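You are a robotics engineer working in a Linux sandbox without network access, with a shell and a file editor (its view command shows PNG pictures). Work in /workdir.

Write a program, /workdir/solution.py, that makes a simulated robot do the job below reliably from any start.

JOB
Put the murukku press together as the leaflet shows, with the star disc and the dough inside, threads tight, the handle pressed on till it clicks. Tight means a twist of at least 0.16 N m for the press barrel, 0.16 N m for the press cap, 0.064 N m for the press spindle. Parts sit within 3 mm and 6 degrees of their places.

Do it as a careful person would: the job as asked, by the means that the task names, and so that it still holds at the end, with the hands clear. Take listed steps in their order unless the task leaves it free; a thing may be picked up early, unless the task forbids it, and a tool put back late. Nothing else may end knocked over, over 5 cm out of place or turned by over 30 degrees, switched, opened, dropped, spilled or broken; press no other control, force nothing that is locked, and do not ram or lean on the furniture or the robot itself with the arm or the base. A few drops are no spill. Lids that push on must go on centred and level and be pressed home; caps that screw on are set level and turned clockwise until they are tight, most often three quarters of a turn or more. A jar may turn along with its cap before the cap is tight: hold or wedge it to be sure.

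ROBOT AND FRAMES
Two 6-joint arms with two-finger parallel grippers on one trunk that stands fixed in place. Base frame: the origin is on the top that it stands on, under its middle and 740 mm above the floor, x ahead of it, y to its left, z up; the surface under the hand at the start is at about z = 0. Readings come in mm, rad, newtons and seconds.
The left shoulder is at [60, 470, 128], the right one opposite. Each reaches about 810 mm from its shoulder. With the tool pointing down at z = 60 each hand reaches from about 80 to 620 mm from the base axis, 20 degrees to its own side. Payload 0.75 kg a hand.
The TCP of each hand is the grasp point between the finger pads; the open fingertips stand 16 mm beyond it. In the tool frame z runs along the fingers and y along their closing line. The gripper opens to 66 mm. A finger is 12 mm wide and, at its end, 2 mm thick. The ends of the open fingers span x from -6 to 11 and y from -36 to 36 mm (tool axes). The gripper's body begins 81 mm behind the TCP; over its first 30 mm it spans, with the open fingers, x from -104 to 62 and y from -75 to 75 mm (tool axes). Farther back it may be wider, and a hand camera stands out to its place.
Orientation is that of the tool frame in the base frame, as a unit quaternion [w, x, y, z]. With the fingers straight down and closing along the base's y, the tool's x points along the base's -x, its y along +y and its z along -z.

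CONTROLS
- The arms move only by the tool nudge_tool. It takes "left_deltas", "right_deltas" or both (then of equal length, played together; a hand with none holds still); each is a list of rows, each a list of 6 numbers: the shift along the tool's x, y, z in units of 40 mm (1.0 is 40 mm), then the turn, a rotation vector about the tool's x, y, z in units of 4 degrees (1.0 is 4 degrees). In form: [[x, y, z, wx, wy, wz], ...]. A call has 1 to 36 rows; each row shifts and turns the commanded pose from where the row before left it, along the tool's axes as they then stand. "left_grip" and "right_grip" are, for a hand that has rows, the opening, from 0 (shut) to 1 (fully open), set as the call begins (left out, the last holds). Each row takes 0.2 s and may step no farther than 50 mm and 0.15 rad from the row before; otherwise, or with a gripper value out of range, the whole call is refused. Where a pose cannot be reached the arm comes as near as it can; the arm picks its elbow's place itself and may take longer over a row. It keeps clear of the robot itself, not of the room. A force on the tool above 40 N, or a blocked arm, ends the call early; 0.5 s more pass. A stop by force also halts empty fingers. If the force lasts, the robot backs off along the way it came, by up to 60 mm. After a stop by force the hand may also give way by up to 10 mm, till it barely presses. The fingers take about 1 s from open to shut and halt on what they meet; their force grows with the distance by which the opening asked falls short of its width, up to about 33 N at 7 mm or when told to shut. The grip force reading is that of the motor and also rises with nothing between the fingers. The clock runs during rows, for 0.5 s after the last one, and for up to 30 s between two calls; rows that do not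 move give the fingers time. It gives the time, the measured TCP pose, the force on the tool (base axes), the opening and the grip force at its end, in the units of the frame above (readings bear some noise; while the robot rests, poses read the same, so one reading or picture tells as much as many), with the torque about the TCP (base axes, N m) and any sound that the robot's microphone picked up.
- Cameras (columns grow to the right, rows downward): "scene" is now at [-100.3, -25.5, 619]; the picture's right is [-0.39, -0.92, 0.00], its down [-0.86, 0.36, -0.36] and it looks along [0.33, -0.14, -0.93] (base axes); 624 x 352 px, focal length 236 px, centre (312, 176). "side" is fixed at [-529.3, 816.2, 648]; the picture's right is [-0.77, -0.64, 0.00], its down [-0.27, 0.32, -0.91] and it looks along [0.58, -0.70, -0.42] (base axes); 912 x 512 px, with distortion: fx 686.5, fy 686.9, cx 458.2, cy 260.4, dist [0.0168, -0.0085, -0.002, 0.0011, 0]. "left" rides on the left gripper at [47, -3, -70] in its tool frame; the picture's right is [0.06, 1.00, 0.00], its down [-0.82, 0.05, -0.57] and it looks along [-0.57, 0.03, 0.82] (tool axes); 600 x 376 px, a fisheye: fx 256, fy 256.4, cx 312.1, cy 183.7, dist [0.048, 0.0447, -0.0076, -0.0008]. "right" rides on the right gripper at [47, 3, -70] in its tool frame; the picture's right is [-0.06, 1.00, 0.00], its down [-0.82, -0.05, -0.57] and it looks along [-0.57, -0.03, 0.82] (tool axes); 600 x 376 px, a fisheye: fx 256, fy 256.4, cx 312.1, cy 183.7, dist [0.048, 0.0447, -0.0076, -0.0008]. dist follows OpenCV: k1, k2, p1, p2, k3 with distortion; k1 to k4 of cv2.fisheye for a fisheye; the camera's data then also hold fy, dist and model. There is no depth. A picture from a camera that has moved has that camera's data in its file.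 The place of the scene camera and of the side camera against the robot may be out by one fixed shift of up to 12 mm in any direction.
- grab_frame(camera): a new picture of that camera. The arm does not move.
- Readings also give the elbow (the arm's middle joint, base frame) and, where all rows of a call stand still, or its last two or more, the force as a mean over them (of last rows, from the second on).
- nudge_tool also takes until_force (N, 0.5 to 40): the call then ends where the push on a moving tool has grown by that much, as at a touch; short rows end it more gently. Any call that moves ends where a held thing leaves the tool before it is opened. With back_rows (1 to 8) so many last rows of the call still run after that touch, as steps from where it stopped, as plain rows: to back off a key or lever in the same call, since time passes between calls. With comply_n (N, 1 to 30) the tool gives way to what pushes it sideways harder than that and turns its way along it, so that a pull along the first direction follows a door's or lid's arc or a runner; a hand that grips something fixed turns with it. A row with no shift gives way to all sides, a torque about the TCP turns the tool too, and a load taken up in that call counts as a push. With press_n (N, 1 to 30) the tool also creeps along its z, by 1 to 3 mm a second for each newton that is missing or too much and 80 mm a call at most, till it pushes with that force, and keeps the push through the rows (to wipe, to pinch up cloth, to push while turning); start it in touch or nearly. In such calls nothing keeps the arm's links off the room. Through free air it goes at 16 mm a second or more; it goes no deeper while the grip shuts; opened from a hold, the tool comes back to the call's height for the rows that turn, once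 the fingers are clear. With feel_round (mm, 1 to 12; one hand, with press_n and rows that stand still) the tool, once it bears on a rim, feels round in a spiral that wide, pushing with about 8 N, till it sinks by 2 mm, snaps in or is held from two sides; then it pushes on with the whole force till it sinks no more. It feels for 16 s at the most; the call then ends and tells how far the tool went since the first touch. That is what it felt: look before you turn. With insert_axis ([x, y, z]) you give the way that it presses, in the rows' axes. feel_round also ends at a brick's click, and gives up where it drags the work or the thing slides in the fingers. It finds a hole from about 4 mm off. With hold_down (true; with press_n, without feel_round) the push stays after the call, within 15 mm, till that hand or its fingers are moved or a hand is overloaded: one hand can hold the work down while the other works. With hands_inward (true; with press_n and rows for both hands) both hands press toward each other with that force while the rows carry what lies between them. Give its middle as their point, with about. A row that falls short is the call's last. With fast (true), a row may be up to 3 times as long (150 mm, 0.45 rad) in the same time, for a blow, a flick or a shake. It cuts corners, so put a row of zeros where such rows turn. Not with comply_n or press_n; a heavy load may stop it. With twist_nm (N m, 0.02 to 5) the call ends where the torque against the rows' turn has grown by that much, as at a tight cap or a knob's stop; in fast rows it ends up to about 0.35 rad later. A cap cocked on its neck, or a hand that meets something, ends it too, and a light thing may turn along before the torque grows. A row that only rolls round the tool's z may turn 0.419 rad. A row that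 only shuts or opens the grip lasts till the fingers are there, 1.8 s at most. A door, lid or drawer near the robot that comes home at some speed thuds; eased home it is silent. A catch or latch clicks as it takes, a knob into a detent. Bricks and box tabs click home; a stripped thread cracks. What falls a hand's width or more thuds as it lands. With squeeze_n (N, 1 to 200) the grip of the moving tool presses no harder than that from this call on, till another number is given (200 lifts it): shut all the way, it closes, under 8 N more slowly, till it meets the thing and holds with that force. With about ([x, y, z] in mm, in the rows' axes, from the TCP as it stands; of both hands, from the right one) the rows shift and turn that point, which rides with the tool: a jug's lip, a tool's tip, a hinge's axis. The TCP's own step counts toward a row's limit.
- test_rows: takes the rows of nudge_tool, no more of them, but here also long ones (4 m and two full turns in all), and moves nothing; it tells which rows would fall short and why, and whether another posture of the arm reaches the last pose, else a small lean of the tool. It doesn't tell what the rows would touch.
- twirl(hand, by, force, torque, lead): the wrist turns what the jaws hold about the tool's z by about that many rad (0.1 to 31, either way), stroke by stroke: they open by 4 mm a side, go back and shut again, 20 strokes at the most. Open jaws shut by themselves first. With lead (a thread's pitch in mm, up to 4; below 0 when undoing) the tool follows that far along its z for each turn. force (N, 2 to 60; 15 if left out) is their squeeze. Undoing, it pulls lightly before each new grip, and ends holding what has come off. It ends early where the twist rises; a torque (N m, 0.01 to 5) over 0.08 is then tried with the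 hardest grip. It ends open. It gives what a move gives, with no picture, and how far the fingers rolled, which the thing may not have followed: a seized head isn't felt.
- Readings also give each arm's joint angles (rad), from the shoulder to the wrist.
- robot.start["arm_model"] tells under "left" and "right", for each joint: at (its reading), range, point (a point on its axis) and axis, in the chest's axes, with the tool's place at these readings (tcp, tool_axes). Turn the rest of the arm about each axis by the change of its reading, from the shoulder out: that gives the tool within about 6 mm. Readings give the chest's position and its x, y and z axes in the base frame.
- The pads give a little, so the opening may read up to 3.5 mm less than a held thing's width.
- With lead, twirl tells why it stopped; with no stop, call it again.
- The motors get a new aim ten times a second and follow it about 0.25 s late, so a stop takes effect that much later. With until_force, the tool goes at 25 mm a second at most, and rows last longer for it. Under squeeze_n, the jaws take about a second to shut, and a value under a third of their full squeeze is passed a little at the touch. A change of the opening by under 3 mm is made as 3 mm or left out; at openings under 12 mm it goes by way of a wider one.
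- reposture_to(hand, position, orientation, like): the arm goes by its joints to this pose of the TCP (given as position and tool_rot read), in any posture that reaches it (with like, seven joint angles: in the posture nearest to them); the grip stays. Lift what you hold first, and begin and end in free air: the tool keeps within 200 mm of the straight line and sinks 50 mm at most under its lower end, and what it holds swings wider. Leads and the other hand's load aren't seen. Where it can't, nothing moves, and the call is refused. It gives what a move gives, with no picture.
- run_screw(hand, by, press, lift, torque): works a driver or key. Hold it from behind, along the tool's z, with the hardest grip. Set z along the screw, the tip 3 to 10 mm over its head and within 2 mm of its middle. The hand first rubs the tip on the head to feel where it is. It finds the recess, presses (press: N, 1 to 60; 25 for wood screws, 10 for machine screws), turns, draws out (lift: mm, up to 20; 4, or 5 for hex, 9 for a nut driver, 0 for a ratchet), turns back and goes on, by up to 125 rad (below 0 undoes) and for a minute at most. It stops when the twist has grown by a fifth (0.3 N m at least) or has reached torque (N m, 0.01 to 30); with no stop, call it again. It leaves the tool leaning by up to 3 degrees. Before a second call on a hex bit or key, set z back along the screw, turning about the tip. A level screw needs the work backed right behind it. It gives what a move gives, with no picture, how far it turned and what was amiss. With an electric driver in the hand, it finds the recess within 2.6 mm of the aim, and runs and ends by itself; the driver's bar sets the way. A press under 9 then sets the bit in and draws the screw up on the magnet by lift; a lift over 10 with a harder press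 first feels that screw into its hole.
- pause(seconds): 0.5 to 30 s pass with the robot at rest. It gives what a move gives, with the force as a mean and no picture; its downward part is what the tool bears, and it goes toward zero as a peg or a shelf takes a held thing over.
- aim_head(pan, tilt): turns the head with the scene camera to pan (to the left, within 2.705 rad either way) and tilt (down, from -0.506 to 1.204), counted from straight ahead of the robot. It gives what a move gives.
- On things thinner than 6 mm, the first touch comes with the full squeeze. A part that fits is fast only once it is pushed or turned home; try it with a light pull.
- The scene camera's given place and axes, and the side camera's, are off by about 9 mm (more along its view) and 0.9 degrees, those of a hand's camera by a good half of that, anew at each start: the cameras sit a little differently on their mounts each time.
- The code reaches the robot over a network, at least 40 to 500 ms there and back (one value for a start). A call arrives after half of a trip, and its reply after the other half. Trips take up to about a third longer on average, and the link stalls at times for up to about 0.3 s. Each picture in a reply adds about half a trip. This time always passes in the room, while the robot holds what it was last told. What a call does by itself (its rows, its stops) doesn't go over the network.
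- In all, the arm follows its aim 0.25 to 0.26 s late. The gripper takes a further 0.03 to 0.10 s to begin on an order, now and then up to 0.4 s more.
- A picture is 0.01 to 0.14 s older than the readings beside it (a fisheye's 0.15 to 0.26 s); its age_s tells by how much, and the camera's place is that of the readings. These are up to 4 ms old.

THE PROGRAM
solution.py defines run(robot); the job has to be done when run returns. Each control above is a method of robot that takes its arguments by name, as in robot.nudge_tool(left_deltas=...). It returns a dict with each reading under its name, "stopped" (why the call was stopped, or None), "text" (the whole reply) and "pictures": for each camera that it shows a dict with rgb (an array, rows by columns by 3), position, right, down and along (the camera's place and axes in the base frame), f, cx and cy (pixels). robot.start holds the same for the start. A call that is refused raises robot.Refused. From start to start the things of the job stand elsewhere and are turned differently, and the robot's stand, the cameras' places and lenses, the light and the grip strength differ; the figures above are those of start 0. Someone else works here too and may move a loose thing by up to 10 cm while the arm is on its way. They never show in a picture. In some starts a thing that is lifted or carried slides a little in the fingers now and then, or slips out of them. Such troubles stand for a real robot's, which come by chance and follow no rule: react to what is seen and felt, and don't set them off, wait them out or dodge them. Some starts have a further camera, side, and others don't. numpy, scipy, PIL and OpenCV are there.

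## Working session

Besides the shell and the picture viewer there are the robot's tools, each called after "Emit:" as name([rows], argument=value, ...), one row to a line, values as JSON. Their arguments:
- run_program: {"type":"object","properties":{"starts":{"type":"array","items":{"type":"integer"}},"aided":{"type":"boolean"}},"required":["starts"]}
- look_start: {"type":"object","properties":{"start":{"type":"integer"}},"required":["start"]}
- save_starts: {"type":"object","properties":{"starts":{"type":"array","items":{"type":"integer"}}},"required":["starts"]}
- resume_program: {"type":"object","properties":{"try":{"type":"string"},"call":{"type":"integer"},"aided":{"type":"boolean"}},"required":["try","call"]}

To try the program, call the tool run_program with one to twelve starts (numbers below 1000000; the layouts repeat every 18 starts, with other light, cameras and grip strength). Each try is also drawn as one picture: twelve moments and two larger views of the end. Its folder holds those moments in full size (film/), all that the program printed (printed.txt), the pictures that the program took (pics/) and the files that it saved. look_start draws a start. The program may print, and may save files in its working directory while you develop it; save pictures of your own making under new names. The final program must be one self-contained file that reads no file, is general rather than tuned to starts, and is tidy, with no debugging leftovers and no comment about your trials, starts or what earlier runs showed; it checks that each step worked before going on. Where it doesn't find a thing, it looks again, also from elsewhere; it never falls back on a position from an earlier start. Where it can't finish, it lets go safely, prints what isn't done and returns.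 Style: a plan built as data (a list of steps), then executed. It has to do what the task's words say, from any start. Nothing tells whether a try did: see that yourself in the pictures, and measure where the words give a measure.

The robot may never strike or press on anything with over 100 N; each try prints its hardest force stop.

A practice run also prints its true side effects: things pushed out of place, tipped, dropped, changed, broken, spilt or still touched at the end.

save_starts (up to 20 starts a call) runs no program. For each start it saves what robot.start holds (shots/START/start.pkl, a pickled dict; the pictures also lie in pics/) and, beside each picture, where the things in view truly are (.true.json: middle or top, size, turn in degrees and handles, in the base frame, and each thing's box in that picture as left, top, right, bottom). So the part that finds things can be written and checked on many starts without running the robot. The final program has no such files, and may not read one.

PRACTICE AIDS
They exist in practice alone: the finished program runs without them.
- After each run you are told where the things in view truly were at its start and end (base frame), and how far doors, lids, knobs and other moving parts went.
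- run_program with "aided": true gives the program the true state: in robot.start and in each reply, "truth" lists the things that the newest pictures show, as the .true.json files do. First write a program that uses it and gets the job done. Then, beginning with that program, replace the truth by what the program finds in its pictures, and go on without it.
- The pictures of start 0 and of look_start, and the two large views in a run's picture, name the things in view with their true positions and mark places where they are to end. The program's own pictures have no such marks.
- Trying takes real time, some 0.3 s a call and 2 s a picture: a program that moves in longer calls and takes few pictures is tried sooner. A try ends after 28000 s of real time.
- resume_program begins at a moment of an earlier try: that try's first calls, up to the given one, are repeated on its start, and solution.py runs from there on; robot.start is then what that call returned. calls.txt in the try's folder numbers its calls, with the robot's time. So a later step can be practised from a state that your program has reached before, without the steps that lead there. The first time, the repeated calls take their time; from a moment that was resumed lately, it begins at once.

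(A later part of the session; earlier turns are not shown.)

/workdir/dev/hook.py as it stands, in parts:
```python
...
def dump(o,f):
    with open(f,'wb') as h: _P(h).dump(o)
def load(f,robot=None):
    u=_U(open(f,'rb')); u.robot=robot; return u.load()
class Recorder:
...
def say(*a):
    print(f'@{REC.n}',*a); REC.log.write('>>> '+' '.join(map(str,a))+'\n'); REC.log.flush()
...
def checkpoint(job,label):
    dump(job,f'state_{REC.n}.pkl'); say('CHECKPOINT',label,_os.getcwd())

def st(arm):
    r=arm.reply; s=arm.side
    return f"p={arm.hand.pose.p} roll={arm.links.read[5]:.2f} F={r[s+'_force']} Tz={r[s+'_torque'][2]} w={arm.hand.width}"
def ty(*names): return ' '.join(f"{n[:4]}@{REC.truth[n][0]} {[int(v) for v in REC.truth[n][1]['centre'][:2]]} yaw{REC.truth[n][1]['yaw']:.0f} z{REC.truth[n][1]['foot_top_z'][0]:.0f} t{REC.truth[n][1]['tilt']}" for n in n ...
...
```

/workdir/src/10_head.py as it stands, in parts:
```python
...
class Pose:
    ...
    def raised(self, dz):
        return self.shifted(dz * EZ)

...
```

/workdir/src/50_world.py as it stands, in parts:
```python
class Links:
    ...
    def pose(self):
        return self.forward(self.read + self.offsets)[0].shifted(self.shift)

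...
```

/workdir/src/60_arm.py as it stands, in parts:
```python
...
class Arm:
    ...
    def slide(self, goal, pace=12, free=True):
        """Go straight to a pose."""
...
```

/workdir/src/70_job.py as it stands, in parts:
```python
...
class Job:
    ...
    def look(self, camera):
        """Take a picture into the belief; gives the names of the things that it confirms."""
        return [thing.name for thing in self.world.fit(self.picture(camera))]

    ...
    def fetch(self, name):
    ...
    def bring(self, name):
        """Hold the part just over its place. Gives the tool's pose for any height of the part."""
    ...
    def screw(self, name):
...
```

```bash
cd /workdir && cat src/50_world.py
```

```text
class Links:
    """The chain of one arm, with estimated errors of its joint readings and of its base."""

    JOINTS = [0, 1, 3, 4, 5, 6]

    def __init__(self, belief, model, chest):
        self.belief = belief
        self.block = belief.add(np.r_[np.array([1.5, 0.9, 0.9, 3, 2.2, 2.4]) * DEG, 6, 6, 6])
        self.zero, self.limits, points, axes = (np.array(model[key])[self.JOINTS]
                                                for key in ("at", "range", "point", "axis"))
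        self.points, self.axes = points + chest, unit(axes)
        self.tool = Pose(model["tcp"] + chest, Rotation.from_matrix(np.transpose(model["tool_axes"])).as_matrix())
        self.read = self.zero

    @property
    def offsets(self):
        return self.belief.x[self.block][:6]

    @property
    def shift(self):
        return self.belief.x[self.block][6:]

    def forward(self, angles):
        """The tool's pose, and a point on each joint's axis, and the axes, without any errors."""
        link, points, axes = Pose(), [], []
        for point, axis, angle in zip(self.points, self.axes, angles - self.zero):
            points.append(link @ point)
            axes.append(link.R @ axis)
            turn = rot(axis * angle)
            link = link @ Pose(point - turn @ point, turn)
        return link @ self.tool, np.array(points), np.array(axes)

    def rates(self, angles):
        tool, points, axes = self.forward(angles)
        return tool, np.vstack([np.cross(axes, tool.p - points).T, axes.T])

    def inverse(self, pose, angles):
        """Joint angles for a pose, near to the given ones; None if it is out of reach."""
        weights = np.repeat([1, 200], 3)
        for _ in range(40):
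            tool, J = self.rates(angles)
            J, miss = J * weights[:, None], tool.step_to(pose) * weights
            if norm(miss) < 0.003:
                return angles
            step = np.linalg.solve(J.T @ J + np.eye(6), J.T @ miss)
            angles = angles + step / max(1, abs(step).max() / 0.5)
        return None

    @property
    def pose(self):
        return self.forward(self.read + self.offsets)[0].shifted(self.shift)

    def jacobian(self):
        _, points, axes = self.forward(self.read + self.offsets)
        J = self.belief.jacobian()
        J[:, self.block] = np.c_[np.vstack([np.cross(points + self.shift, axes).T, axes.T]), np.eye(6, 3)]
        return J

    def body(self, angles):
        """Base, upper arm and forearm as solids in the base frame."""
        points = self.forward(angles)[1] + self.shift
        solids = [Tube(0, 105, 0, 25, Pose(points[0] * (1, 1, 0))), Tube(0, 70, 0, 150, Pose(points[0] * (1, 1, 0)))]
        for a, b in ((points[1], points[2]), (points[2], points[4])):
            turn = Rotation.align_vectors([b - a], [EZ])[0].as_matrix()
            solids.append(Tube(0, 40, -20, norm(b - a) + 20, Pose(a, turn)))
        return Shape(0, solids)


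class Hand(Frame):
    """The tool's true frame. Its own correction is the play that differs from pose to pose."""

    PLAY = spread(0.9, tilt=0.25)

    def __init__(self, belief, side, start):
        self.side = side
        self.links = Links(belief, start["arm_model"][side], np.array(start["chest position"]))
        super().__init__(belief, Pose(), self.PLAY, self.links)
        self.width, self.held = 66.0, None
        self.take_readings(start)
        mount = self.links.forward(self.links.read)[0].inv() @ Picture(side, start["pictures"][side]).given
        self.camera = Frame(belief, mount, spread(5, tilt=0.6), self)
        self.fingers = Thing(belief, "fingers", None)
        self.fingers.put(Pose(), spread(0.15), self)
        self.camera_checked = False

    def take_readings(self, reply):
        links = self.links
        w, x, y, z = reply[self.side + "_tool_rot"]
        read = Pose(reply[self.side + "_position"], Rotation.from_quat([x, y, z, w]).as_matrix())
        angles = np.array(reply[self.side + "_joint angles"])[links.JOINTS]
        # The position is given more finely than the joint angles.
        tool, J = links.rates(angles)
        weights = np.repeat([1 / 0.08, 1 / 0.0008], 3)
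        J, miss = J * weights[:, None], tool.step_to(read) * weights
        angles = angles + np.linalg.solve(J.T @ J + np.eye(6) / 0.0004 ** 2, J.T @ miss)
        keep = np.exp(-max(norm(angles - links.read) - 0.003, 0) / 0.6)
        self.fade(keep, self.PLAY * np.sqrt(1 - keep ** 2))
        links.read, self.width = angles, reply[self.side + "_width"]


class World:
    """Where everything is, as far as the pictures tell."""

    def __init__(self, start):
        self.belief = Belief()
        self.hands = {side: Hand(self.belief, side, start) for side in SIDE}
        self.scene = Frame(self.belief, Picture("scene", start["pictures"]["scene"]).given, spread(12, tilt=0.9))
        self.things = {name: Thing(self.belief, name, shape) for name, shape in SHAPES.items()}
        self.table_colours = {}

    def __getitem__(self, name):
        return self.things[name]

    def known(self):
        return [thing for thing in self.things.values() if thing.base]

    def camera(self, picture):
        return self.scene if picture.camera == "scene" else self.hands[picture.camera].camera

    def blockers(self, picture):
        blockers = [(thing.shape, thing.pose) for thing in self.known() if thing.visible] + [(MAST, Pose())]
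        for hand in self.hands.values():
            blockers.append((hand.links.body(hand.links.read + hand.links.offsets), Pose()))
            if hand.side != picture.camera:
                blockers.append((hand_shape(round(hand.width)), hand.pose))
        return blockers

    def press(self):
        """The names of the parts that have been put together so far."""
        return ["ring"] + [thing.name for thing in self.known() if thing.parent is self["ring"]]

    def standing(self, but=()):
        held = [hand.held for hand in self.hands.values()]
        return [(MAST, Pose())] + [(thing.shape, thing.pose) for thing in self.known()
                                   if thing not in held and thing.name not in but]

    def obstacles(self, hand, but=()):
        """What a hand has to keep clear of."""
        other = self.hands["left" if hand.side == "right" else "right"]
        return self.standing(but) + [
            (hand_shape(round(other.width)), other.pose),
            (other.links.body(other.links.read + other.links.offsets), Pose()),
            (Shape(0, hand.links.body(hand.links.read).solids[:2]), Pose())]

    def develop(self, camera, data):
        """Make a Picture; a hand's own fingers first tell how its camera sits, then are left out."""
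        picture = Picture(camera, data, self.table_colours.get(camera))
        self.table_colours[camera] = picture.table_colour
        hand = self.hands.get(camera)
        if hand:
            if not hand.camera_checked and hand.width > 64 and not hand.held:
                hand.fingers.shape = open_fingers(hand.width)
                hand.camera_checked = bool(self.fit(picture, [hand.fingers], blockers=[]))
            for outline in finger_outlines(hand.width + 2 * bool(hand.held)):
                picture.blank(hand.camera.own.local(outline))
        return picture

    def fit(self, picture, things=None, blockers=None):
        """Correct the belief by a picture. Gives the things that it confirms."""
        belief, camera = self.belief, self.camera(picture)
        blockers = self.blockers(picture) if blockers is None else blockers
        prior = belief.x.copy(), belief.P.copy()
        things = things or [thing for thing in self.known() if thing.visible and thing.shape.outlines]
        sights = [Sight(thing, picture, camera, blockers) for thing in things]
        sights = [sight for sight in sights if sight.coverage > 0.25 and len(sight.X) >= 10]
        self.expected = [sight.thing for sight in sights]
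        found = []
        for thing in [sight.thing for sight in sorted(sights, key=lambda s: -s.coverage * len(s.X))]:
            sight = Sight(thing, picture, camera, blockers)
            if sight.coverage < 0.2:
                continue
            J = thing.relative(camera)
            step = sight.search(J @ belief.P @ J.T)
            if sight.colour_match(step[None]) + sight.edge_match(step[None]) > MATCH:
                belief.update([sight.rough_evidence(step)])
                found.append(thing)
        while True:
            sights = [Sight(thing, picture, camera, blockers) for thing in found]
            sights = [sight for sight in sights if len(sight.X) >= 10]
            for reach in (4, 3, 2, 2, 2):
                belief.update([sight.edge_evidence(reach) for sight in sights], prior)
            found = [sight.thing for sight in sights if sight.fitting > FITTING]
            if len(found) == len(sights):
                self.sights = sights
                return found

    def discover(self, name, picture, height=0.0, centre=(180, 0), reach=480, yaws=None):
        """Seek a thing that stands upright somewhere round a centre. Tells if it was found."""
        thing, camera = self[name], self.camera(picture)
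        shape, eye = thing.shape, camera.pose
        blockers = [b for b in self.blockers(picture) if b[0] is not shape]
        pitch = 6 if norm(shape.patches[0][1]).max() > 80 else 3
        spots = lattice(*[np.arange(c - reach, c + reach, pitch) for c in centre[:2]], [height])
        spots = spots[(norm(spots[:, :2] - centre[:2]) < reach) & picture.over_table(picture.project(eye.local(spots)))]
        for other, at in blockers:
            spots = spots[other.distance(at.local(spots + 3 * EZ)) > -1] if height == 0 else spots
        if yaws is None:
            yaws = np.arange(-90, 90, 7.5) * DEG if shape.period else [0.0]
        candidates = []
        for yaw in yaws:
            left, merit = spots, np.zeros(len(spots))
            for material, points in shape.patches if thing.as_found else shape.own:
                points = points[::1 + len(points) // 9] @ rot(yaw * EZ).T
                pixels = picture.project(eye.local(left)[:, None] + points @ eye.R)
                merit = merit + np.log(0.1 + picture.sample(picture.material(material), pixels).mean(1))
                keep = np.argsort(-merit)[:max(300, (merit > merit.max(initial=-9) - 0.9).sum())]
                left, merit = left[keep], merit[keep]
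            candidates += [(m, upright(p, yaw)) for m, p in zip(merit[:150], left)]
        tried, results = [], []
        doubt = spread(5, 1, 0.3, 6 if shape.period else 0)
        for _, pose in sorted(candidates, key=lambda c: -c[0]):
            if len(tried) < 6 and all(norm(pose.p - other) > 20 for other in tried):
                tried.append(pose.p)
                sight = Sight(thing, picture, camera, blockers, pose)
                if sight.coverage > 0.3:
                    step = sight.search(np.diag(doubt ** 2))
                    merit = (sight.colour_match(step[None]) + sight.edge_match(step[None]))[0]
                    results.append((merit, pose @ Pose().moved(step)))
        self.results = results
        if not results or max(r[0] for r in results) < (DISCOVER if shape.outlines else 0.5):
            return False
        pose = max(results, key=lambda r: r[0])[1]
        thing.put(upright((*pose.p[:2], height), pose.yaw), spread(40, 0.3, 0.2, 10 if shape.period else 0))
        thing.observe(camera, eye.inv() @ thing.pose, spread(4, 50, 30, 3))
        return True

    def take_stock(self, picture):
        """Seek all things that have not been found yet."""
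        for name in ("leaflet", "disc holder", "spindle holder", "ring", "cap", "piston", "barrel", "dough",
                     "saucer", "disc", "handle"):
            support, height = STANDS_ON.get(name, (None, 0))
            if self[name].base is None and (support is None or self[support].base):
                near = dict(centre=self[support].pose.p, reach=110) if support else {}
                self.discover(name, picture, height, **near)
        holder, handle = self["spindle holder"], self["handle"]
        if self["spindle"].base is None and handle.base:
            if holder.pose.local(handle.pose.p)[0] < 0:
                holder.base = holder.base @ upright((0, 0, 0), np.pi)
            self["spindle"].put(Pose((-75, 0, 12)), spread(1.5, 0.5, 0.7, 0), holder)
            self["spindle"].attach(self.belief)


STANDS_ON = {"disc": ("disc holder", 26), "handle": ("spindle holder", 12), "dough": (None, 5)}
MATCH, FITTING, DISCOVER = 0.8, 0.35, 1.15
```

```bash
cd /workdir && cat src/60_arm.py
```

```text
# ---------------------------------------------------------------------------------------------
# Motion
# ---------------------------------------------------------------------------------------------

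def row(a, b):
    """The nudge_tool row from one commanded pose to the next."""
    step = a.step_to(b)
    return [float(v) for v in np.r_[step[:3] @ a.R / 40, step[3:] @ a.R / (4 * DEG)]]


def eased(length, pace):
    """Shares of a way, row by row, that begin and end gently."""
    count = int(np.ceil(length / pace * np.pi / 2)) + 1
    return (1 - np.cos(np.pi * np.arange(1, count + 1) / count)) / 2


class Arm:
    """Moves one hand to true poses.

    A joint rests off its command by gravity and friction. That lag, after turning up and after
    turning down, is added to the command; what remains is corrected from the readings.
    """

    LAG = np.array([[-7, -1.7, 2, -2.4, -1, -5], [4, -6.2, 19, 1, 0, 2.5]]) / 1000
    LAG_PER_METRE = np.outer([17, 82], np.eye(6)[1]) / 1000
    STIFFNESS = np.array([43, 265, 227, 10, 37, 10]) * 1000
    LARGE = np.arange(6) < 3

    def __init__(self, robot, world, side):
        self.robot, self.world, self.side = robot, world, side
        self.hand = world.hands[side]
        self.links = self.hand.links
        self.clockwise = np.sign(self.links.axes[5] @ self.links.tool.R[:, 2])
        self.learnt, self.reply = np.zeros((2, 6)), robot.start
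        self.lose_step()

    def lag(self, angles):
        points = self.links.forward(angles)[1]
        return self.LAG + self.LAG_PER_METRE * norm((points[4] - points[1])[:2]) / 1000 + self.learnt

    def lose_step(self):
        """The command has been set to the measured pose; the next free move shows it exactly."""
        self.command = self.links.read - np.clip(0, *self.lag(self.links.read))
        self.unsure = self.LARGE.copy()

    def send(self, commands, **options):
        """Play joint commands as rows; tells why they were stopped, if so."""
        poses = [self.links.forward(command)[0] for command in [self.command, *commands]]
        rows, self.command = [row(a, b) for a, b in zip(poses, poses[1:])], commands[-1]
        for first in range(0, len(rows), 36):
            self.reply = self.robot.nudge_tool(**{self.side + "_deltas": rows[first:first + 36]}, **options)
            for hand in self.world.hands.values():
                hand.take_readings(self.reply)
            if self.reply["stopped"]:
                self.lose_step()
                return self.reply["stopped"]
        return None

    def angles_for(self, pose, near=None):
        """The joint readings at which the tool truly has this pose, or None."""
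        links = self.links
        near = links.read if near is None else near
        angles = links.inverse((pose @ self.hand.own.inv()).shifted(-links.shift), near + links.offsets)
        if angles is None:
            return None
        angles = angles - links.offsets
        inside = (angles > links.limits[:, 0] + 0.05) & (angles < links.limits[:, 1] - 0.05)
        return angles if inside.all() and angles[2] > 0.28 else None

    def posture_for(self, pose):
        """As angles_for, but starting afresh from the plain elbow-up posture."""
        dx, dy = (pose.p - 200 * pose.R[:, 2] - self.links.points[0])[:2]
        waist = np.arctan2(dy, dx) * self.links.axes[0, 2]
        guess = np.array([waist, 0.1, 1.5, 0, 1.5, 0])
        guess[5] = (self.links.forward(guess)[0].step_to(pose)[3:] @ self.links.forward(guess)[2][5])
        return self.angles_for(pose, guess)

    def pose_at(self, angles):
        return self.links.forward(angles + self.links.offsets)[0].shifted(self.links.shift) @ self.hand.own

    def drive(self, path, free=True):
        """Go through a list of joint readings. Unless free, something may hold the tool back."""
        links, commands = self.links, [self.command]
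        start = turned_at = links.read
        way = np.zeros(6)
        for angles in path:
            turning = abs(angles - turned_at) > 0.0008
            way[turning] = np.sign(angles - turned_at)[turning]
            turned_at = np.where(turning, angles, turned_at)
            up, down = self.lag(angles)
            commands.append(np.where(way > 0, angles - up, np.where(way < 0, angles - down, commands[-1])))
        if free:
            # Left at the verge of sliding, the large joints would creep on.
            commands += [commands[-1]] * 2 + [np.where(self.LARGE, angles - (up + down) / 2, commands[-1])]
        stopped = self.send(commands[1:])
        if free and not stopped:
            miss, slid = links.read - path[-1], abs(links.read - start) > 0.004
            astray = slid & self.unsure | (abs(miss) > 0.025)
            self.command, self.unsure = self.command + miss * astray, self.unsure & ~slid
            for sign, learnt in zip((1, -1), self.learnt):
                change = np.where(slid, 0.6 * miss, -0.003 * sign * (sign * miss < -0.002))
                learnt += np.clip(change, -0.006, 0.006) * (way == sign) * ~astray * [1, 1, 1, 0.3, 0.3, 0.5]
            self.learnt = np.clip(self.learnt, -0.025, 0.025)
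        return stopped

    def press(self, force, rows=3):
        """Bear down where the tool is, with no push to any side."""
        angles = self.links.read
        up, down = self.lag(angles)
        lag = np.where(np.eye(6)[1] * force > 0, up, (up + down) / 2)
        goal = angles - lag - force * self.links.rates(angles)[1][2] / self.STIFFNESS
        return self.send(np.linspace(self.command, goal, rows + 1)[1:])

    def turn(self, angle, pace, sink=0.0, **options):
        """Roll the tool clockwise and lower it by sink on the way."""
        change = np.zeros(6)
        change[1], change[5] = -sink / self.links.rates(self.links.read)[1][2, 1], self.clockwise * angle
        count = int(np.ceil(abs(angle) / pace))
        return self.send(np.linspace(self.command, self.command + change, count + 1)[1:], **options)

    def slide(self, goal, pace=12, free=True):
        """Go straight to a pose."""
        start = self.hand.pose
        step, path = start.step_to(goal), [self.links.read]
        for share in eased(max(norm(step[:3]), norm(step[3:]) * pace / 0.11), pace):
            path.append(self.angles_for(start.moved(step * share), path[-1]))
            if path[-1] is None:
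                raise Failed(f"the {self.side} arm cannot reach {goal.p.round()}")
        return self.drive(path[1:], free)

    def settle(self, goal, within=0.8, tip=(0, 0, 0), height=1.5):
        """Bring the tool, or a point that rides with it, to a pose closely. Gives the miss."""
        for attempt in range(7):
            pose = self.hand.pose
            step, lever = pose.step_to(goal), pose.R @ tip
            miss = step[:3] + np.cross(step[3:], lever)
            slack = 1 + attempt / 4
            coarse = (abs(miss[2]) > height * slack or norm(miss[:2]) > 3.5 * slack
                      or norm(step[3:5]) > 1.2 * DEG * slack)
            turned = abs(step[5]) > 1.2 * DEG
            if attempt == 6 or not (coarse or turned or norm(miss[:2]) > within):
                return miss
            # The large joints stick, so the wrist takes over what is too fine for them.
            J = self.links.rates(self.links.read + self.links.offsets)[1]
            J[:3] += np.cross(J[3:].T, lever).T
            weights = np.array([1, 1, 0.7, 40, 40, 20])
            J, wanted = J * weights[:, None], np.r_[miss, step[3:]] * weights
            turn = np.linalg.solve(J.T @ J + np.eye(6), J.T @ wanted)
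            used = abs(turn) > np.array([3, 3, 3, 0, 0, 12]) / 1000
            used &= coarse | ~self.LARGE
            turn[:] = 0
            turn[used] = np.linalg.solve(J[:, used].T @ J[:, used] + np.eye(used.sum()), J[:, used].T @ wanted)
            self.drive([self.links.read + turn * share for share in eased(norm(miss), 6)])

    def reach(self, goal, within=0.8, pace=12, **tolerances):
        self.slide(goal, pace)
        return self.settle(goal, within, **tolerances)

    def grip(self, width, squeeze=200):
        self.send([self.command], **{self.side + "_grip": min(width / 66, 1.0), "squeeze_n": squeeze})
        self.send([self.command] * 2)
        return self.hand.width

    def clearance(self, angles, obstacles, width=None):
        """Least distance of hand, forearm and load from the obstacles and the table."""
        hand, pose = self.hand, self.pose_at(angles)
        points = pose @ hand_shape(round(hand.width if width is None else width)).surface
        joints = self.links.forward(angles + self.links.offsets)[1] + self.links.shift
        forearm = np.linspace(joints[2], joints[4], 10)[:, None] + 35 * np.vstack([np.eye(3), -np.eye(3)])
        points = np.vstack([points, *forearm])
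        if hand.held:
            points = np.vstack([points, pose @ hand.held.own @ hand.held.shape.surface])
        return min([points[:, 2].min()] + [shape.gap(at.local(points)) for shape, at in obstacles])

    def between(self, a, b):
        """Joint readings row by row from a to b."""
        poses = [self.links.forward(a + (b - a) * share)[0] for share in np.linspace(0, 1, 5)]
        steps = np.array([p.step_to(q) for p, q in zip(poses, poses[1:])])
        length = 4 * max(norm(steps[:, :3]).max() / 32, norm(steps[:, 3:]).max() / 0.125)
        return [a + (b - a) * share for share in eased(length, 1)]

    def travel(self, goal, but=(), margin=15):
        """Go to joint readings by the lowest route that keeps clear of everything."""
        obstacles, start = self.world.obstacles(self.hand, but), self.links.read

        def over(angles, rise):
            return angles if rise == 0 else self.angles_for(self.pose_at(angles).raised(rise), angles)

        nodes = {(end, rise): over(angles, rise) for end, angles in (("start", start), ("goal", goal))
                 for rise in (0, 25, 55, 90, 130, 180)}
        for x, y, z in itertools.product((130, 220), (130, 270), (170, 260)):
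            via = self.posture_for(hand_at((x, SIDE[self.side] * y, z), -SIDE[self.side] * np.pi / 2))
            nodes["via", x, y, z] = None if via is None else np.r_[via[:5], (start[5] + goal[5]) / 2]
        places = {key: self.pose_at(angles).p for key, angles in nodes.items() if angles is not None}
        ups, downs, vias = ([key for key in places if key[0] == kind] for kind in ("start", "goal", "via"))
        routes = [list(dict.fromkeys([("start", 0), up, *via, down, ("goal", 0)]))
                  for up in ups for down in downs for via in [()] + [(v,) for v in vias]]
        routes.sort(key=lambda route: sum(norm(places[a] - places[b]) + 30 for a, b in zip(route, route[1:])))
        ends = {key: self.clearance(nodes[key], obstacles) for key in (("start", 0), ("goal", 0))}

        @functools.lru_cache(maxsize=None)
        def lack(a, b):
            """How much a leg comes nearer than it should; close to a tight end less is asked."""
            worst = 0.0
            for angles in self.between(nodes[a], nodes[b])[::-1]:
                place = self.pose_at(angles).p
                asked = min([margin] + [gap - 2 + 0.2 * norm(place - places[key]) for key, gap in ends.items()])
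                worst = max(worst, asked - self.clearance(angles, obstacles))
                if worst > 0.6 * margin:
                    break
            return worst

        for allowed in (0, 0.3 * margin, 0.6 * margin):
            for route in routes:
                legs = list(zip(route, route[1:]))
                if all(lack(a, b) <= allowed for a, b in legs):
                    return self.drive([angles for a, b in legs for angles in self.between(nodes[a], nodes[b])])
        raise Failed(f"no clear way for the {self.side} hand to {places['goal', 0].round()}")
```

```bash
cd /workdir && cat src/70_job.py dev/hook.py dev/e5.py dev/lib.py build.py sheet.py
```

```text
# ---------------------------------------------------------------------------------------------
# Skills
# ---------------------------------------------------------------------------------------------

class Part(typing.NamedTuple):
    """How a part is handled. Heights in the press are those of its underside over the table."""

    side: str           # the hand that fetches it
    grasp: float        # height of the TCP over its underside
    width: float
    squeeze: float
    lift: float         # straight up, to get it off where it stands
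    support: str        # what it goes into or onto
    entry: float        # height at which it meets the support
    rest: float         # height at which it is let go, or begins to turn
    home: float         # height at the end
    twist: float = 0.0  # N m that its thread is tightened with


PARTS = {
    "ring": Part("right", 19, 60, 200, 15, "", 0, 0, 0),
    "disc": Part("left", 10, 49, 15, 18, "ring", 23, 23, 4),
    "barrel": Part("left", 95, 50, 200, 15, "ring", 15, 11, 7, 0.25),
    "dough": Part("left", 72, 38, 4, 20, "barrel", 112, 59, 7),
    "piston": Part("right", 36, 14, 25, 15, "barrel", 112, 81, 77),
    "cap": Part("right", 18, 57, 200, 15, "barrel", 112, 100, 100, 0.25),
    "spindle": Part("right", 86, 22, 200, 40, "cap", 126, 108, 108, 0.11),
    "handle": Part("right", 24, 17, 200, 28, "spindle", 209, 200, 197),
}
YAWS = np.arange(-180, 180, 15) * DEG
WOUND = 2.9


class Job:
    def __init__(self, robot):
        self.robot, self.world = robot, World(robot.start)
        self.arms = {side: Arm(robot, self.world, side) for side in SIDE}
        self.wedged = False

    # Looking

    def picture(self, camera):
        return self.world.develop(camera, self.robot.grab_frame(camera=camera)["pictures"][camera])

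    def look(self, camera):
        """Take a picture into the belief; gives the names of the things that it confirms."""
        return [thing.name for thing in self.world.fit(self.picture(camera))]

    def survey(self):
        picture = self.world.develop("scene", self.robot.start["pictures"]["scene"])
        self.world.take_stock(picture)
        self.world.fit(picture)
        for arm in self.arms.values():
            self.park(arm)
            self.look(arm.side)
        self.look("scene")
        for side in ("right", "left"):
            arm, sign = self.arms[side], SIDE[side]
            poses = [hand_at((170, sign * 130, 190), -sign * yaw * DEG) for yaw in (100, 120, 140)]
            arm.travel(arm.posture_for(self.best_posture(arm, poses, rises=[0])))
            self.look(side)
            if side == "right":
                self.park(arm)

    # Getting about

    def best_posture(self, arm, poses, but=(), rises=(0, 40), width=None, roll=0.0):
        """Of some tool poses the one with the most room round it and the least way to it."""
        obstacles, rated = self.world.obstacles(arm.hand, but), []
        for pose in poses:
            postures = [arm.posture_for(pose.raised(rise)) for rise in rises]
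            if all(angles is not None for angles in postures):
                room = min(arm.clearance(angles, obstacles, width) for angles in postures)
                cost = 2 * abs(postures[0][5] - roll) + abs(postures[0][5] - arm.links.read[5]) * (roll == 0)
                rated.append((min(room, 25) - cost, room, pose))
        if not rated or max(rating[1] for rating in rated) < 1:
            raise Failed(f"no room for the {arm.side} hand")
        return max(rated, key=lambda rating: rating[0])[2]

    def park(self, arm):
        sign = SIDE[arm.side]
        poses = [hand_at((x, sign * y, 230), -sign * yaw * DEG) for x, y in ((150, 270), (200, 330)) for yaw in (70, 100)]
        arm.travel(arm.posture_for(self.best_posture(arm, poses, rises=[0])))

    # Fetching and placing

    def fetch(self, name):
        part, thing = PARTS[name], self.world[name]
        arm, opening = self.arms[part.side], min(part.width + 26, 66)
        yaws = thing.pose.yaw + np.array([0, np.pi]) if thing.shape.period else YAWS
        pose = self.best_posture(arm, [hand_at(thing.pose @ (part.grasp * EZ), yaw) for yaw in yaws],
                                 (name, "disc holder", "spindle holder", "saucer"), (0, 45), opening)
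        turn = pose.yaw - thing.pose.yaw

        def goal(rise):
            yaw = thing.pose.yaw + turn if thing.shape.period else pose.yaw
            return hand_at(thing.pose @ ((part.grasp + rise) * EZ), yaw)

        arm.grip(opening)
        arm.travel(arm.posture_for(goal(45)))
        thing.loosen(spread(4, 0, 0, 3 * bool(thing.shape.period)))
        self.look(arm.side)
        arm.reach(goal(22), 1.5, height=3)
        thing.loosen(spread(1, 0))
        self.look(arm.side)
        arm.reach(goal(0), pace=8)
        thing.loosen(spread(1, 0))
        self.look(arm.side)
        arm.settle(goal(0))
        if abs(arm.grip(0, part.squeeze) - part.width + 1) > 4:
            raise Failed(f"the fingers missed the {name}")
        thing.attach(arm.hand)
        arm.hand.held, thing.as_found = thing, False
        thing.loosen(spread(1, 0.5, 0.7, 0))
        arm.slide(arm.hand.pose.raised(part.lift), 8)
        self.look(arm.side)

    def bring(self, name):
        """Hold the part just over its place. Gives the tool's pose for any height of the part."""
        world, part, thing = self.world, PARTS[name], self.world[name]
        arm, support, ring = self.arms[part.side], world[part.support], world["ring"]

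        def over(height, yaw):
            return upright((*support.top[:2], ring.pose.p[2] + height), yaw) @ thing.own.inv()

        yaws = ring.pose.yaw + np.array([0, np.pi]) if thing.shape.period else YAWS
        roll = -WOUND * arm.clockwise if name == "spindle" else 0.0
        pose = self.best_posture(arm, [over(part.entry, yaw) for yaw in yaws], PARTS, (0, 22), roll=roll)
        yaw = (pose @ thing.own).yaw
        arm.travel(arm.posture_for(over(part.entry + 22, yaw) @ Pose((-25, 0, 0))))
        thing.loosen(spread(4, 4, 2, 0), about=thing.own.inv().p)
        ring.loosen(spread(2, 0, 0, 2))
        self.look(arm.side)
        arm.reach(over(part.entry + 12, yaw), 1.2, tip=thing.own.p, height=2.5)
        self.look(arm.side)
        arm.reach(over(part.entry + 3, yaw), pace=5, tip=thing.own.p)
        self.look(arm.side)
        arm.settle(over(part.entry + 3, yaw), tip=thing.own.p)
        return lambda height: over(height, yaw)

    def let_go(self, name, height, play, arm=None):
        """Open the fingers; the part is then expected in the press at the given height."""
        part, thing, ring = PARTS[name], self.world[name], self.world["ring"]
        arm = arm or self.arms[part.side]
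        arm.grip(part.width + 8)
        arm.hand.held = None
        thing.put(upright(height * EZ, thing.pose.yaw - ring.pose.yaw), spread(play, 1, play, 0), ring)
        ring.loosen(spread(2, 0, 0, 2))

    def put_in(self, name):
        part, thing = PARTS[name], self.world[name]
        arm = self.arms[part.side]
        self.fetch(name)
        goal = self.bring(name)
        arm.slide(goal(part.rest), 6, free=False)
        arm.press(0)
        self.look(arm.side)
        self.let_go(name, part.home, 1.5)
        arm.slide(arm.hand.pose.raised(part.entry - part.rest + 25))
        arm.slide(arm.hand.pose @ Pose((-35, 0, 0)))
        self.look(arm.side)
        thing.visible = False

    def set_on(self, name):
        part, thing = PARTS[name], self.world[name]
        arm = self.arms[part.side]
        self.fetch(name)
        goal = self.bring(name)
        arm.slide(goal(part.rest), 4, free=False)
        arm.press(4)
        arm.press(4)
        self.look(arm.side)

    # Screwing

    def wedge_pose(self, ring_pose):
        """Where, against the ring, the shut left fingers keep a wing from turning clockwise."""
        arm, rated = self.arms["left"], []
        obstacles = self.world.standing(self.world.press()) + [(SWEEP, ring_pose.raised(107))]
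        for pose in WEDGES:
            angles = arm.posture_for(ring_pose @ pose)
            if angles is not None and arm.posture_for(withdrawn(ring_pose @ pose, 40)) is not None:
                points = ring_pose @ pose @ hand_shape(0).surface
                room = min(shape.gap(at.local(points)) for shape, at in obstacles)
                if room > 4:
                    rated.append((room - 20 * max(0.6 - angles[4], 0), pose))
        return max(rated, key=lambda rating: rating[0])[1] if rated else None

    def wedge(self):
        arm, ring = self.arms["left"], self.world["ring"]
        pose = self.wedge_pose(ring.pose)
        if pose is None:
            raise Failed("no room to hold the ring's wing")
        arm.grip(0, 10)
        arm.travel(arm.posture_for(withdrawn(ring.pose @ pose, 40)))
        self.look("left")
        arm.reach(withdrawn(ring.pose @ pose, 15), 1.5, height=2)
        self.look("left")
        arm.reach(ring.pose @ pose, 1.2, pace=6)
        self.wedged = True

    def unwedge(self):
        arm = self.arms["left"]
        pose = arm.hand.pose
        arm.slide(withdrawn(pose, 40).shifted(8 * unit(np.cross(pose.p - self.world["ring"].pose.p, EZ))))
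        self.wedged = False

    def wind_back(self, name):
        """Take a new, centred grip on a part in the press, with the wrist rolled back."""
        world, part, thing, arm = self.world, PARTS[name], self.world[name], self.arms["right"]
        angles = np.r_[arm.links.read[:5], -WOUND * arm.clockwise]
        arm.drive(arm.between(arm.links.read, angles))
        thing.loosen(spread(0.2, 1))
        world["ring"].loosen(spread(2, 0, 0, 2))
        self.look("left")
        self.look("right")
        arm.settle(hand_at(thing.pose @ (max(part.grasp, thing.shape.height - 2 if name == "barrel" else 0) * EZ), arm.hand.pose.yaw))
        arm.grip(0)

    def screw(self, name):
        part, thing, arm = PARTS[name], self.world[name], self.arms["right"]
        turned = 0.0
        for _ in range(8):
            if arm.hand.held is None:
                self.wind_back(name)
            arm.press(4)
            start = arm.links.read[5]
            room = WOUND - start * arm.clockwise - 0.7
            stopped = arm.turn(room, 0.15, room / np.pi, twist_nm=part.twist / 2)
            if stopped:
                arm.press(6)
                stopped = arm.turn(0.7, 0.035, twist_nm=part.twist)
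            angle = (arm.links.read[5] - start) * arm.clockwise
            turned += angle
            arm.press(0)
            height = thing.pose.p[2] - self.world["ring"].pose.p[2]
            self.let_go(name, height - (0 if arm.hand.held else angle / np.pi), 0.3, arm)
            if stopped:
                return turned


def withdrawn(pose, distance):
    return (pose @ Pose((0, 0, -distance))).raised(0.3 * distance)


def wedges():
    """Tool poses in the ring's axes, with the fingers 1.5 mm before a wing and the cameras aside."""
    fingers, face = Shape(0, hand_shape(0).solids[:6]), lattice(np.linspace(36, 62, 8), [-4], [2, 8, 14, 20])
    for yaw, lean, roll in itertools.product((135, 150, 165, 180, 195), (44, 48), (-90, 90)):
        R = hand_at((0, 0, 0), yaw * DEG, lean * DEG).R @ rot(roll * DEG * EZ)
        pose = Pose((50, -4, 8) - R @ (3, 0, 16), R)
        while fingers.distance(pose.local(face)).min() < 1.5:
            pose = pose.shifted(-0.5 * EY)
        yield pose
        yield upright((0, 0, 0), np.pi) @ pose


WEDGES = list(wedges())
SWEEP = Shape(0, [Tube(0, norm(np.maximum(abs(box.low), abs(box.high))[:2]), -box.high[2], -box.low[2])
                  for box in hand_shape(62).solids])
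import io as _io, os as _os, pickle as _pk, time as _time
_TN={'press foot ring':'ring','star disc':'disc','roll of dough':'dough','press piston':'piston','press barrel':'barrel','press cap':'cap','press spindle':'spindle','press handle':'handle','steel saucer':'saucer','spindle holder':'spindle holder','disc holder':'disc holder'}
np.set_printoptions(precision=1,suppress=True,linewidth=200)
class _P(_pk.Pickler):
    def persistent_id(s,o):
        if isinstance(o,type) and globals().get(o.__name__) is o: return ('c',o.__name__)
        if isinstance(o,Shape): return ('s',next((k for k,v in SHAPES.items() if v is o),None))
        if isinstance(o,Sight): return ('s',None)
        if isinstance(o,Recorder): return ('r',0)
class _U(_pk.Unpickler):
    def persistent_load(s,i): return globals()[i[1]] if i[0]=='c' else SHAPES.get(i[1]) if i[0]=='s' else s.robot
def dump(o,f):
    with open(f,'wb') as h: _P(h).dump(o)
def load(f,robot=None):
    u=_U(open(f,'rb')); u.robot=robot; return u.load()
class Recorder:
    def __init__(s,robot): s.real=robot; s.start=robot.start; s.Refused=robot.Refused; s.n=0; s.truth={}; s.log=open('calls.log','w'); s.note(robot.start); s.calls=[]
    def note(s,r):
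        T=r.get('truth') or []
        for t in (T['things'] if isinstance(T,dict) else T):
            if t['name'] in _TN: s.truth[_TN[t['name']]]=(s.n,t)
    def __getattr__(s,name):
        def f(**k):
            try: r=getattr(s.real,name)(**k)
            except s.Refused as e: print('REFUSED',name,e); s.log.write(f'REFUSED {name} {e}\n'); raise
            s.n+=1; s.note(r); a={kk:(len(v) if 'deltas' in kk else np.round(v,2).tolist() if isinstance(v,(list,float)) else v) for kk,v in k.items()}
            h=k.get('hand') or ('left' if 'left_deltas' in k else 'right')
            keep={kk:v for kk,v in r.items() if kk not in('pictures','text','truth')}; s.calls.append((s.n,name,k,keep))
            known=('time_s','chest','head pan','left_','right_','left joints','right joints')
            extra=' | '.join(l for l in r['text'].split('\n') if l and not l.startswith(known)) if name!='grab_frame' else ''
            s.log.write(f"{s.n} {name} {a} t={r.get('time_s')} "+' '.join(f"{kk}={r.get(h+'_'+kk)}" for kk in ('position','force','torque','width','gripper_force') if h+'_'+kk in r)+f" {extra}\n"); s.log.flush()
            if r.get('stopped') or (extra and name!='test_rows'): print(f'   [{s.n}]',extra[:160] or r.get('stopped'))
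            return r
        return f
REC=None
_fit=World.fit
def _logged_fit(self,picture,things=None,blockers=None):
    if REC is None or blockers is not None: return _fit(self,picture,things,blockers)
    _os.makedirs('looks',exist_ok=True); name=f'looks/{REC.n:03d}_{picture.camera}'
    maps,picture.maps=picture.maps,{}
    t,c=picture.tones,picture.colour; picture.tones=picture.colour=None
    dump((self,picture,things),name+'.pkl'); picture.maps,picture.tones,picture.colour=maps,t,c
    cam=self.camera(picture); before=cam.pose; found=_fit(self,picture,things,blockers); d=before.step_to(cam.pose)
    im=cv2.resize((255*(picture.rgb[...,::-1]/255.)**.8).astype(np.uint8),None,fx=2,fy=2,interpolation=cv2.INTER_CUBIC)
    for s in self.sights:
        for u in picture.project((cam.pose.inv()@s.thing.pose)@s.X): cv2.circle(im,tuple(int(v) for v in np.round(u*2+.5)),1,(0,255,0),-1)
    cv2.imwrite(name+'.jpg',im)
    o=[]
    for s in self.sights:
        n,t=REC.truth.get(s.thing.name,(-1,None)); e=''
        if n==REC.n and 'holder' not in s.thing.name and s.thing.name!='saucer': e=str(s.thing.pose@(t['size'][2]/2*EZ)-t['centre']).replace(' ',',').replace(',,',',')
        o.append(f"{s.thing.name[:4]}{'H' if 'holder' in s.thing.name else ''}:{s.fitting:.2f}{e}")
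    REC.log.write(f"   LOOK {name} d={d[:3]}{d[3:]/DEG} {' '.join(o)} MISS {[t.name for t in self.expected if t not in found]}\n"); REC.log.flush()
    return found
World.fit=_logged_fit
def say(*a):
    print(f'@{REC.n}',*a); REC.log.write('>>> '+' '.join(map(str,a))+'\n'); REC.log.flush()
def true(name):
    n,t=REC.truth.get(name,(-1,None)); return t and f"{name}@{n}{t['centre']} yaw{t['yaw']} tilt{t['tilt']} z{t['foot_top_z']}"
def checkpoint(job,label):
    dump(job,f'state_{REC.n}.pkl'); say('CHECKPOINT',label,_os.getcwd())

def st(arm):
    r=arm.reply; s=arm.side
    return f"p={arm.hand.pose.p} roll={arm.links.read[5]:.2f} F={r[s+'_force']} Tz={r[s+'_torque'][2]} w={arm.hand.width}"
def ty(*names): return ' '.join(f"{n[:4]}@{REC.truth[n][0]} {[int(v) for v in REC.truth[n][1]['centre'][:2]]} yaw{REC.truth[n][1]['yaw']:.0f} z{REC.truth[n][1]['foot_top_z'][0]:.0f} t{REC.truth[n][1]['tilt']}" for n in names if n in REC.truth)
def _traced(name):
    f=getattr(Job,name)
    def g(self,*a,**k):
        r=f(self,*a,**k); n=a[0] if a and isinstance(a[0],str) else None; W=self.world
        e=f"est{(W['ring'].pose.inv()@W[n].pose).p} t{W[n].pose.tilt/DEG:.1f} own{W[n].own.p}" if n else ''
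        say(name,n or '',r if isinstance(r,float) else '',e,'|',ty(*dict.fromkeys([n or 'ring','ring']))); return r
    setattr(Job,name,g)
for _n in ('fetch','bring','put_in','set_on','wedge','wind_back','screw'):
    if hasattr(Job,_n): _traced(_n)
def run(robot):
    global REC
    REC=robot=Recorder(robot)
    try:
        job=Job(robot); W=job.world; L,R=job.arms['left'],job.arms['right']
        job.survey(); job.put_in('disc'); job.set_on('barrel')
        L.press(0); job.let_go('barrel',11,0.3); L.slide(L.hand.pose.raised(35)); job.park(L); job.wedge()
        R.travel(R.posture_for(job.best_posture(R,[hand_at(W['barrel'].pose@(140*EZ),y) for y in YAWS],rises=[0],roll=-2.5*R.clockwise))); job.look('right')
        R.reach(Pose(W['barrel'].pose@(103*EZ),R.hand.pose.R),1.5)
        job.screw('barrel'); R.slide(R.hand.pose.raised(35)); job.look('right'); job.park(R); job.unwedge()
        checkpoint(job,'barrel tight')
        job.put_in('dough'); job.park(L); job.put_in('piston')
        checkpoint(job,'piston in')
        job.wedge(); job.set_on('cap'); say(st(R))
        checkpoint(job,'cap set')
    finally:
        _pk.dump(REC.calls,open('calls.pkl','wb'))
import glob,sys,pickle,json,time
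for _f in sorted(glob.glob('/workdir/src/*.py')): exec(compile(open(_f).read(),_f,'exec'))
np.set_printoptions(precision=2,suppress=True,linewidth=170)
TN={'press foot ring':'ring','star disc':'disc','roll of dough':'dough','press piston':'piston','press barrel':'barrel','press cap':'cap','press spindle':'spindle','press handle':'handle','steel saucer':'saucer','spindle holder':'spindle holder','disc holder':'disc holder','murukku press leaflet':'leaflet'}
def truth(T):
    o={}
    for t in T:
        if t['name'] in TN:
            n=TN[t['name']]; p=np.array([*t['centre'][:2],t['foot_top_z'][0]]); y=t['yaw']*DEG
            if n=='leaflet': y+=np.pi/2; p=p-82*heading(y)
            o[n]=upright(p,y)
    return o
def start_truth(st):
    return truth([t for f in glob.glob(f'/workdir/shots/{st}/pics/*.true.json') for t in json.load(open(f))['things']])
def draw(W,pic,sights=None,scale=2,patches=False):
    im=cv2.resize((255*(pic.rgb[...,::-1]/255.)**.75).astype(np.uint8),None,fx=scale,fy=scale,interpolation=cv2.INTER_CUBIC)
    for s in (W.sights if sights is None else sights):
        v=s.camera.pose.inv()@s.thing.pose
        for u in pic.project(v@s.X): cv2.circle(im,tuple(np.round((u+.5)*scale-.5).astype(int)),1,(0,255,0),-1)
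        if patches:
            for k,(m,p) in enumerate(s.patches):
                for u in pic.project(v@p): cv2.circle(im,tuple(np.round((u+.5)*scale-.5).astype(int)),1,[(0,0,255),(255,0,255),(255,255,0),(0,255,255)][k%4],-1)
    return im
_h=open('/workdir/dev/hook.py').read(); exec(_h[:_h.index('REC=None')])
def look(run,n):
    """world before the fit, the picture, and the truth of that call"""
    d=glob.glob(f'/workdir/runs/{run}*')[0]; W,pic,things=load(glob.glob(f'{d}/looks/{int(n):03d}_*.pkl')[0])
    p=Picture.__new__(Picture); p.__dict__.update(pic.__dict__)
    im=p.rgb.astype(np.float32); r,g,b=np.moveaxis(cv2.GaussianBlur(im,(0,0),0.7),2,0)
    p.tones=np.dstack([(r+g+b)/3,r-b,g-(r+b)/2]); p.colour=np.dstack([np.log((r+4)/(g+4)),np.log((b+4)/(g+4)),np.log(g+4)])-p.table_colour
    return W,p
def looks(run):
    d=glob.glob(f'/workdir/runs/{run}*')[0]; return sorted((int(f.split('/')[-1].split('_')[0]),f.split('_')[-1][:-4]) for f in glob.glob(d+'/looks/*.pkl'))
def polar(W,pic,pose,z,r0,r1,ppm=20):
    """plane z of a thing, unwrapped; the angle begins at the side away from the camera"""
    cam=W.camera(pic).pose; e=pose.local(cam.p); a=np.arctan2(e[1],e[0])+np.pi+np.linspace(0,2*np.pi,720)
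    r=np.arange(r0,r1,1/ppm)[:,None]; X=np.stack([r*np.cos(a),r*np.sin(a),0*r*a+z],-1)
    im=pic.sample(pic.rgb[...,::-1].copy(),pic.project(cam.local(pose@X)),cv2.INTER_CUBIC).copy()
    for k in range(int(np.ceil(r0)),int(r1)+1):
        y=int((k-r0)*ppm); im[y:y+1,::12]=(0,255,0); cv2.putText(im,str(k),(2,y+4),0,.35,(0,255,255),1)
    return im
#!/usr/bin/env python3
"""build.py [dev-file ...]: concatenate src/*.py (and development add-ons) into solution.py"""
import sys,glob
parts=[open(f).read().strip('\n') for f in sorted(glob.glob('src/*.py'))+sys.argv[1:]]
open('solution.py','w').write('\n\n\n'.join(parts)+'\n')
#!/usr/bin/env python3
"""sheet.py run n1 n2 ... [-c cols] [-s scale] [-r]: montage of look overlays (or raw pictures) into v/a.png"""
import sys,glob,cv2,numpy as np
a=sys.argv[1:]; cols,sc,raw=3,.5,False
for f in('-c','-s'):
    if f in a:
        i=a.index(f); v=float(a[i+1]); del a[i:i+2]
        if f=='-c': cols=int(v)
        else: sc=v
run=glob.glob(f'/workdir/runs/{a[0]}*')[0]; ims=[]
for n in a[1:]:
    n,_,box=n.partition('@'); f=glob.glob(f'{run}/looks/{int(n):03d}_*.jpg')[0]; im=cv2.imread(f)[:752,:1200]
    im=cv2.copyMakeBorder(im,0,752-im.shape[0],0,0,cv2.BORDER_CONSTANT)
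    if box: x0,y0,x1,y1=[2*int(v) for v in box.split(',')]; im=im[y0:y1,x0:x1]
    im=cv2.resize(im,None,fx=sc,fy=sc,interpolation=cv2.INTER_AREA if sc<1 else cv2.INTER_CUBIC); cv2.putText(im,f.split('/')[-1][:-4],(4,14),0,.5,(0,255,255),1); ims.append(im)
h,w=max(i.shape[0] for i in ims),max(i.shape[1] for i in ims)
ims=[cv2.copyMakeBorder(i,0,h-i.shape[0],0,w-i.shape[1],cv2.BORDER_CONSTANT) for i in ims]
ims+=[ims[0]*0]*(-len(ims)%cols)
cv2.imwrite('/workdir/v/a.png',np.vstack([np.hstack(ims[k:k+cols]) for k in range(0,len(ims),cols)]))
```

```bash
cd /workdir && ls runs start0/pics runs/015_start1 | head -80 && tail -25 runs/015_start1/calls.log | cut -c1-260
```

```text
runs:
002_start0
003_start0
003_start1
003_start2
004_start0
004_start1
005_start0
006_start0
007_start0
007_start1
008_start0
008_start1
009_start0
010_start0
011_start0
012_start0
013_start0
014_start0
015_start0
015_start1

runs/015_start1:
calls.log
calls.pkl
calls.txt
film
film.png
looks
pics
printed.txt
solution.py
state_140.pkl
state_202.pkl
state_243.pkl

start0/pics:
000_left.json
000_left.png
000_right.json
000_right.png
000_scene.json
000_scene.png
000_side.json
000_side.png
229 nudge_tool {'right_deltas': 7} t=418.3 position=[65.9, -276.5, 32.3] force=[-1.4, -0.2, -2.8] torque=[0.04, 0.0, -0.04] width=58.5 gripper_force=33.0 
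230 grab_frame {'camera': 'right'} t=None  
   LOOK looks/230_right d=[-0.  -0.4 -0. ][0.1 0.  0. ] cap:0.66[3.5,0.5,0.1] ring:0.97[3.4,1.7,0.4] spinH:0.96 MISS []
>>> fetch cap  est[-251.5  -74.1   13.2] t0.6 own[ 0.2 -0.1 17. ] | cap@230 [68, -272] yaw-88 z13 t0 ring@230 [107, -14] yaw-115 z0 t0
231 nudge_tool {'right_deltas': 25} t=424.4 position=[105.0, 5.3, 150.5] force=[0.6, -0.5, -3.1] torque=[0.02, 0.0, 0.01] width=58.1 gripper_force=31.2 
232 grab_frame {'camera': 'right'} t=None  
   LOOK looks/232_right d=[ 0.4  0.  -0.9][-0.  -0.  -0.1] cap:0.66[3.6,1.,0.6] discH:0.39 barr:0.90[,4.6,2.2,-2.1] MISS ['ring']
233 nudge_tool {'right_deltas': 8} t=427.0 position=[107.4, -17.4, 143.7] force=[1.0, 1.5, -1.8] torque=[0.05, 0.02, -0.02] width=58.1 gripper_force=31.4 
234 grab_frame {'camera': 'right'} t=None  
   LOOK looks/234_right d=[0.3 0.2 0.1][-0.   0.1 -0. ] cap:0.65[4.3,1.3,0.2] discH:0.62 ring:0.95[4.5,2.5,0.4] MISS []
235 nudge_tool {'right_deltas': 8} t=429.5 position=[103.3, -17.6, 133.0] force=[-0.6, -1.8, -2.8] torque=[0.02, -0.01, -0.02] width=58.1 gripper_force=31.4 
236 nudge_tool {'right_deltas': 6} t=431.3 position=[108.1, -16.7, 133.8] force=[0.4, -0.8, -1.4] torque=[-0.01, -0.03, 0.03] width=58.1 gripper_force=31.3 
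237 nudge_tool {'right_deltas': 5} t=432.9 position=[106.5, -18.1, 134.2] force=[-0.1, -0.8, -2.2] torque=[-0.04, -0.01, 0.0] width=58.1 gripper_force=31.6 
238 nudge_tool {'right_deltas': 5} t=434.5 position=[106.7, -17.2, 135.3] force=[0.0, -2.7, -2.1] torque=[0.05, 0.02, -0.02] width=58.1 gripper_force=31.5 
239 grab_frame {'camera': 'right'} t=None  
   LOOK looks/239_right d=[-0.1  0.1 -0.1][0.  0.1 0. ] cap:0.68[3.4,1.6,0.7] discH:0.60 ring:0.94[4.1,2.6,0.5] MISS []
>>> bring cap  est[ -0.3   0.  116.2] t0.6 own[ 0.7 -0.1 17.1] | cap@239 [108, -13] yaw-85 z115 t1 ring@239 [107, -14] yaw-115 z0 t0
240 nudge_tool {'right_deltas': 8} t=436.9 position=[106.2, -16.9, 125.2] force=[-0.3, -1.1, 12.4] torque=[-0.14, 0.08, -0.03] width=57.8 gripper_force=30.4 
241 nudge_tool {'right_deltas': 3} t=438.1 position=[106.2, -16.9, 125.2] force=[0.2, -2.7, 5.0] torque=[0.09, -0.02, -0.04] width=57.8 gripper_force=30.7 
242 nudge_tool {'right_deltas': 3} t=439.3 position=[106.2, -16.9, 125.2] force=[0.9, -3.0, 5.3] torque=[0.06, -0.02, 0.0] width=57.8 gripper_force=30.7 
243 grab_frame {'camera': 'right'} t=None  
   LOOK looks/243_right d=[ 0.2 -0.3  0.1][-0.  0.  0.] cap:0.64[4.,0.6,0.8] discH:0.61 ring:0.78[4.,0.9,0.5] MISS []
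>>> set_on cap  est[ -0.5   0.1 106.3] t0.1 own[ 0.7 -0.1 17.2] | cap@243 [107, -12] yaw-83 z106 t0 ring@243 [107, -12] yaw-115 z0 t0
>>> p=[110.8 -11.1 123.9] roll=-0.12 F=[0.9, -3.0, 5.3] Tz=0.0 w=57.8
>>> CHECKPOINT cap set /workdir/runs/015_start1
```

View /workdir/start0/pics/000_scene.png

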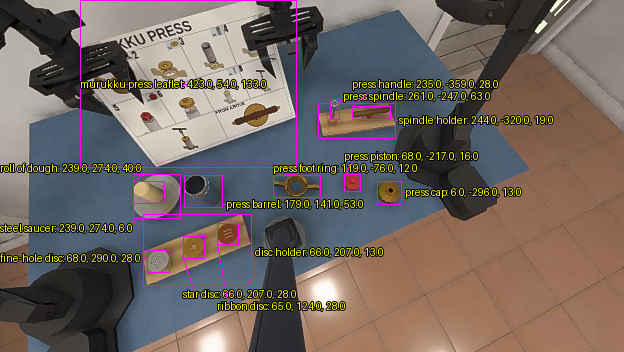

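```bash
cd /workdir && sed -i 's/"cap": Part("right", 18, 57, 200, 15, "barrel", 112, 100, 100, 0.25)/"cap": Part("right", 18, 57, 200, 15, "barrel", 112, 106, 102, 0.25)/' src/70_job.py && cat > dev/e6.py <<'E'
def run(robot):
    global REC
    REC=robot=Recorder(robot)
    try:
        job=load('/workdir/runs/015_start1/state_243.pkl',robot); W=job.world; L,R=job.arms['left'],job.arms['right']; REC.n=243
        job.screw('cap'); say(st(R)); job.look('left'); R.slide(R.hand.pose.raised(35)); job.look('right'); say(ty('cap','barrel','ring'))
        checkpoint(job,'cap tight')
        job.fetch('spindle'); say(st(R))
        checkpoint(job,'spindle held')
        goal=job.bring('spindle'); job.look('left'); say(st(R))
        checkpoint(job,'spindle over')
    finally:
        _pk.dump(REC.calls,open('calls.pkl','wb'))
E
./build.py dev/hook.py dev/e6.py; cat runs/015_start1/calls.txt | tail -5
```

```text
239 434.6 s grab_frame
240 436.9 s nudge_tool
241 438.1 s nudge_tool
242 439.3 s nudge_tool
243 439.4 s grab_frame
```

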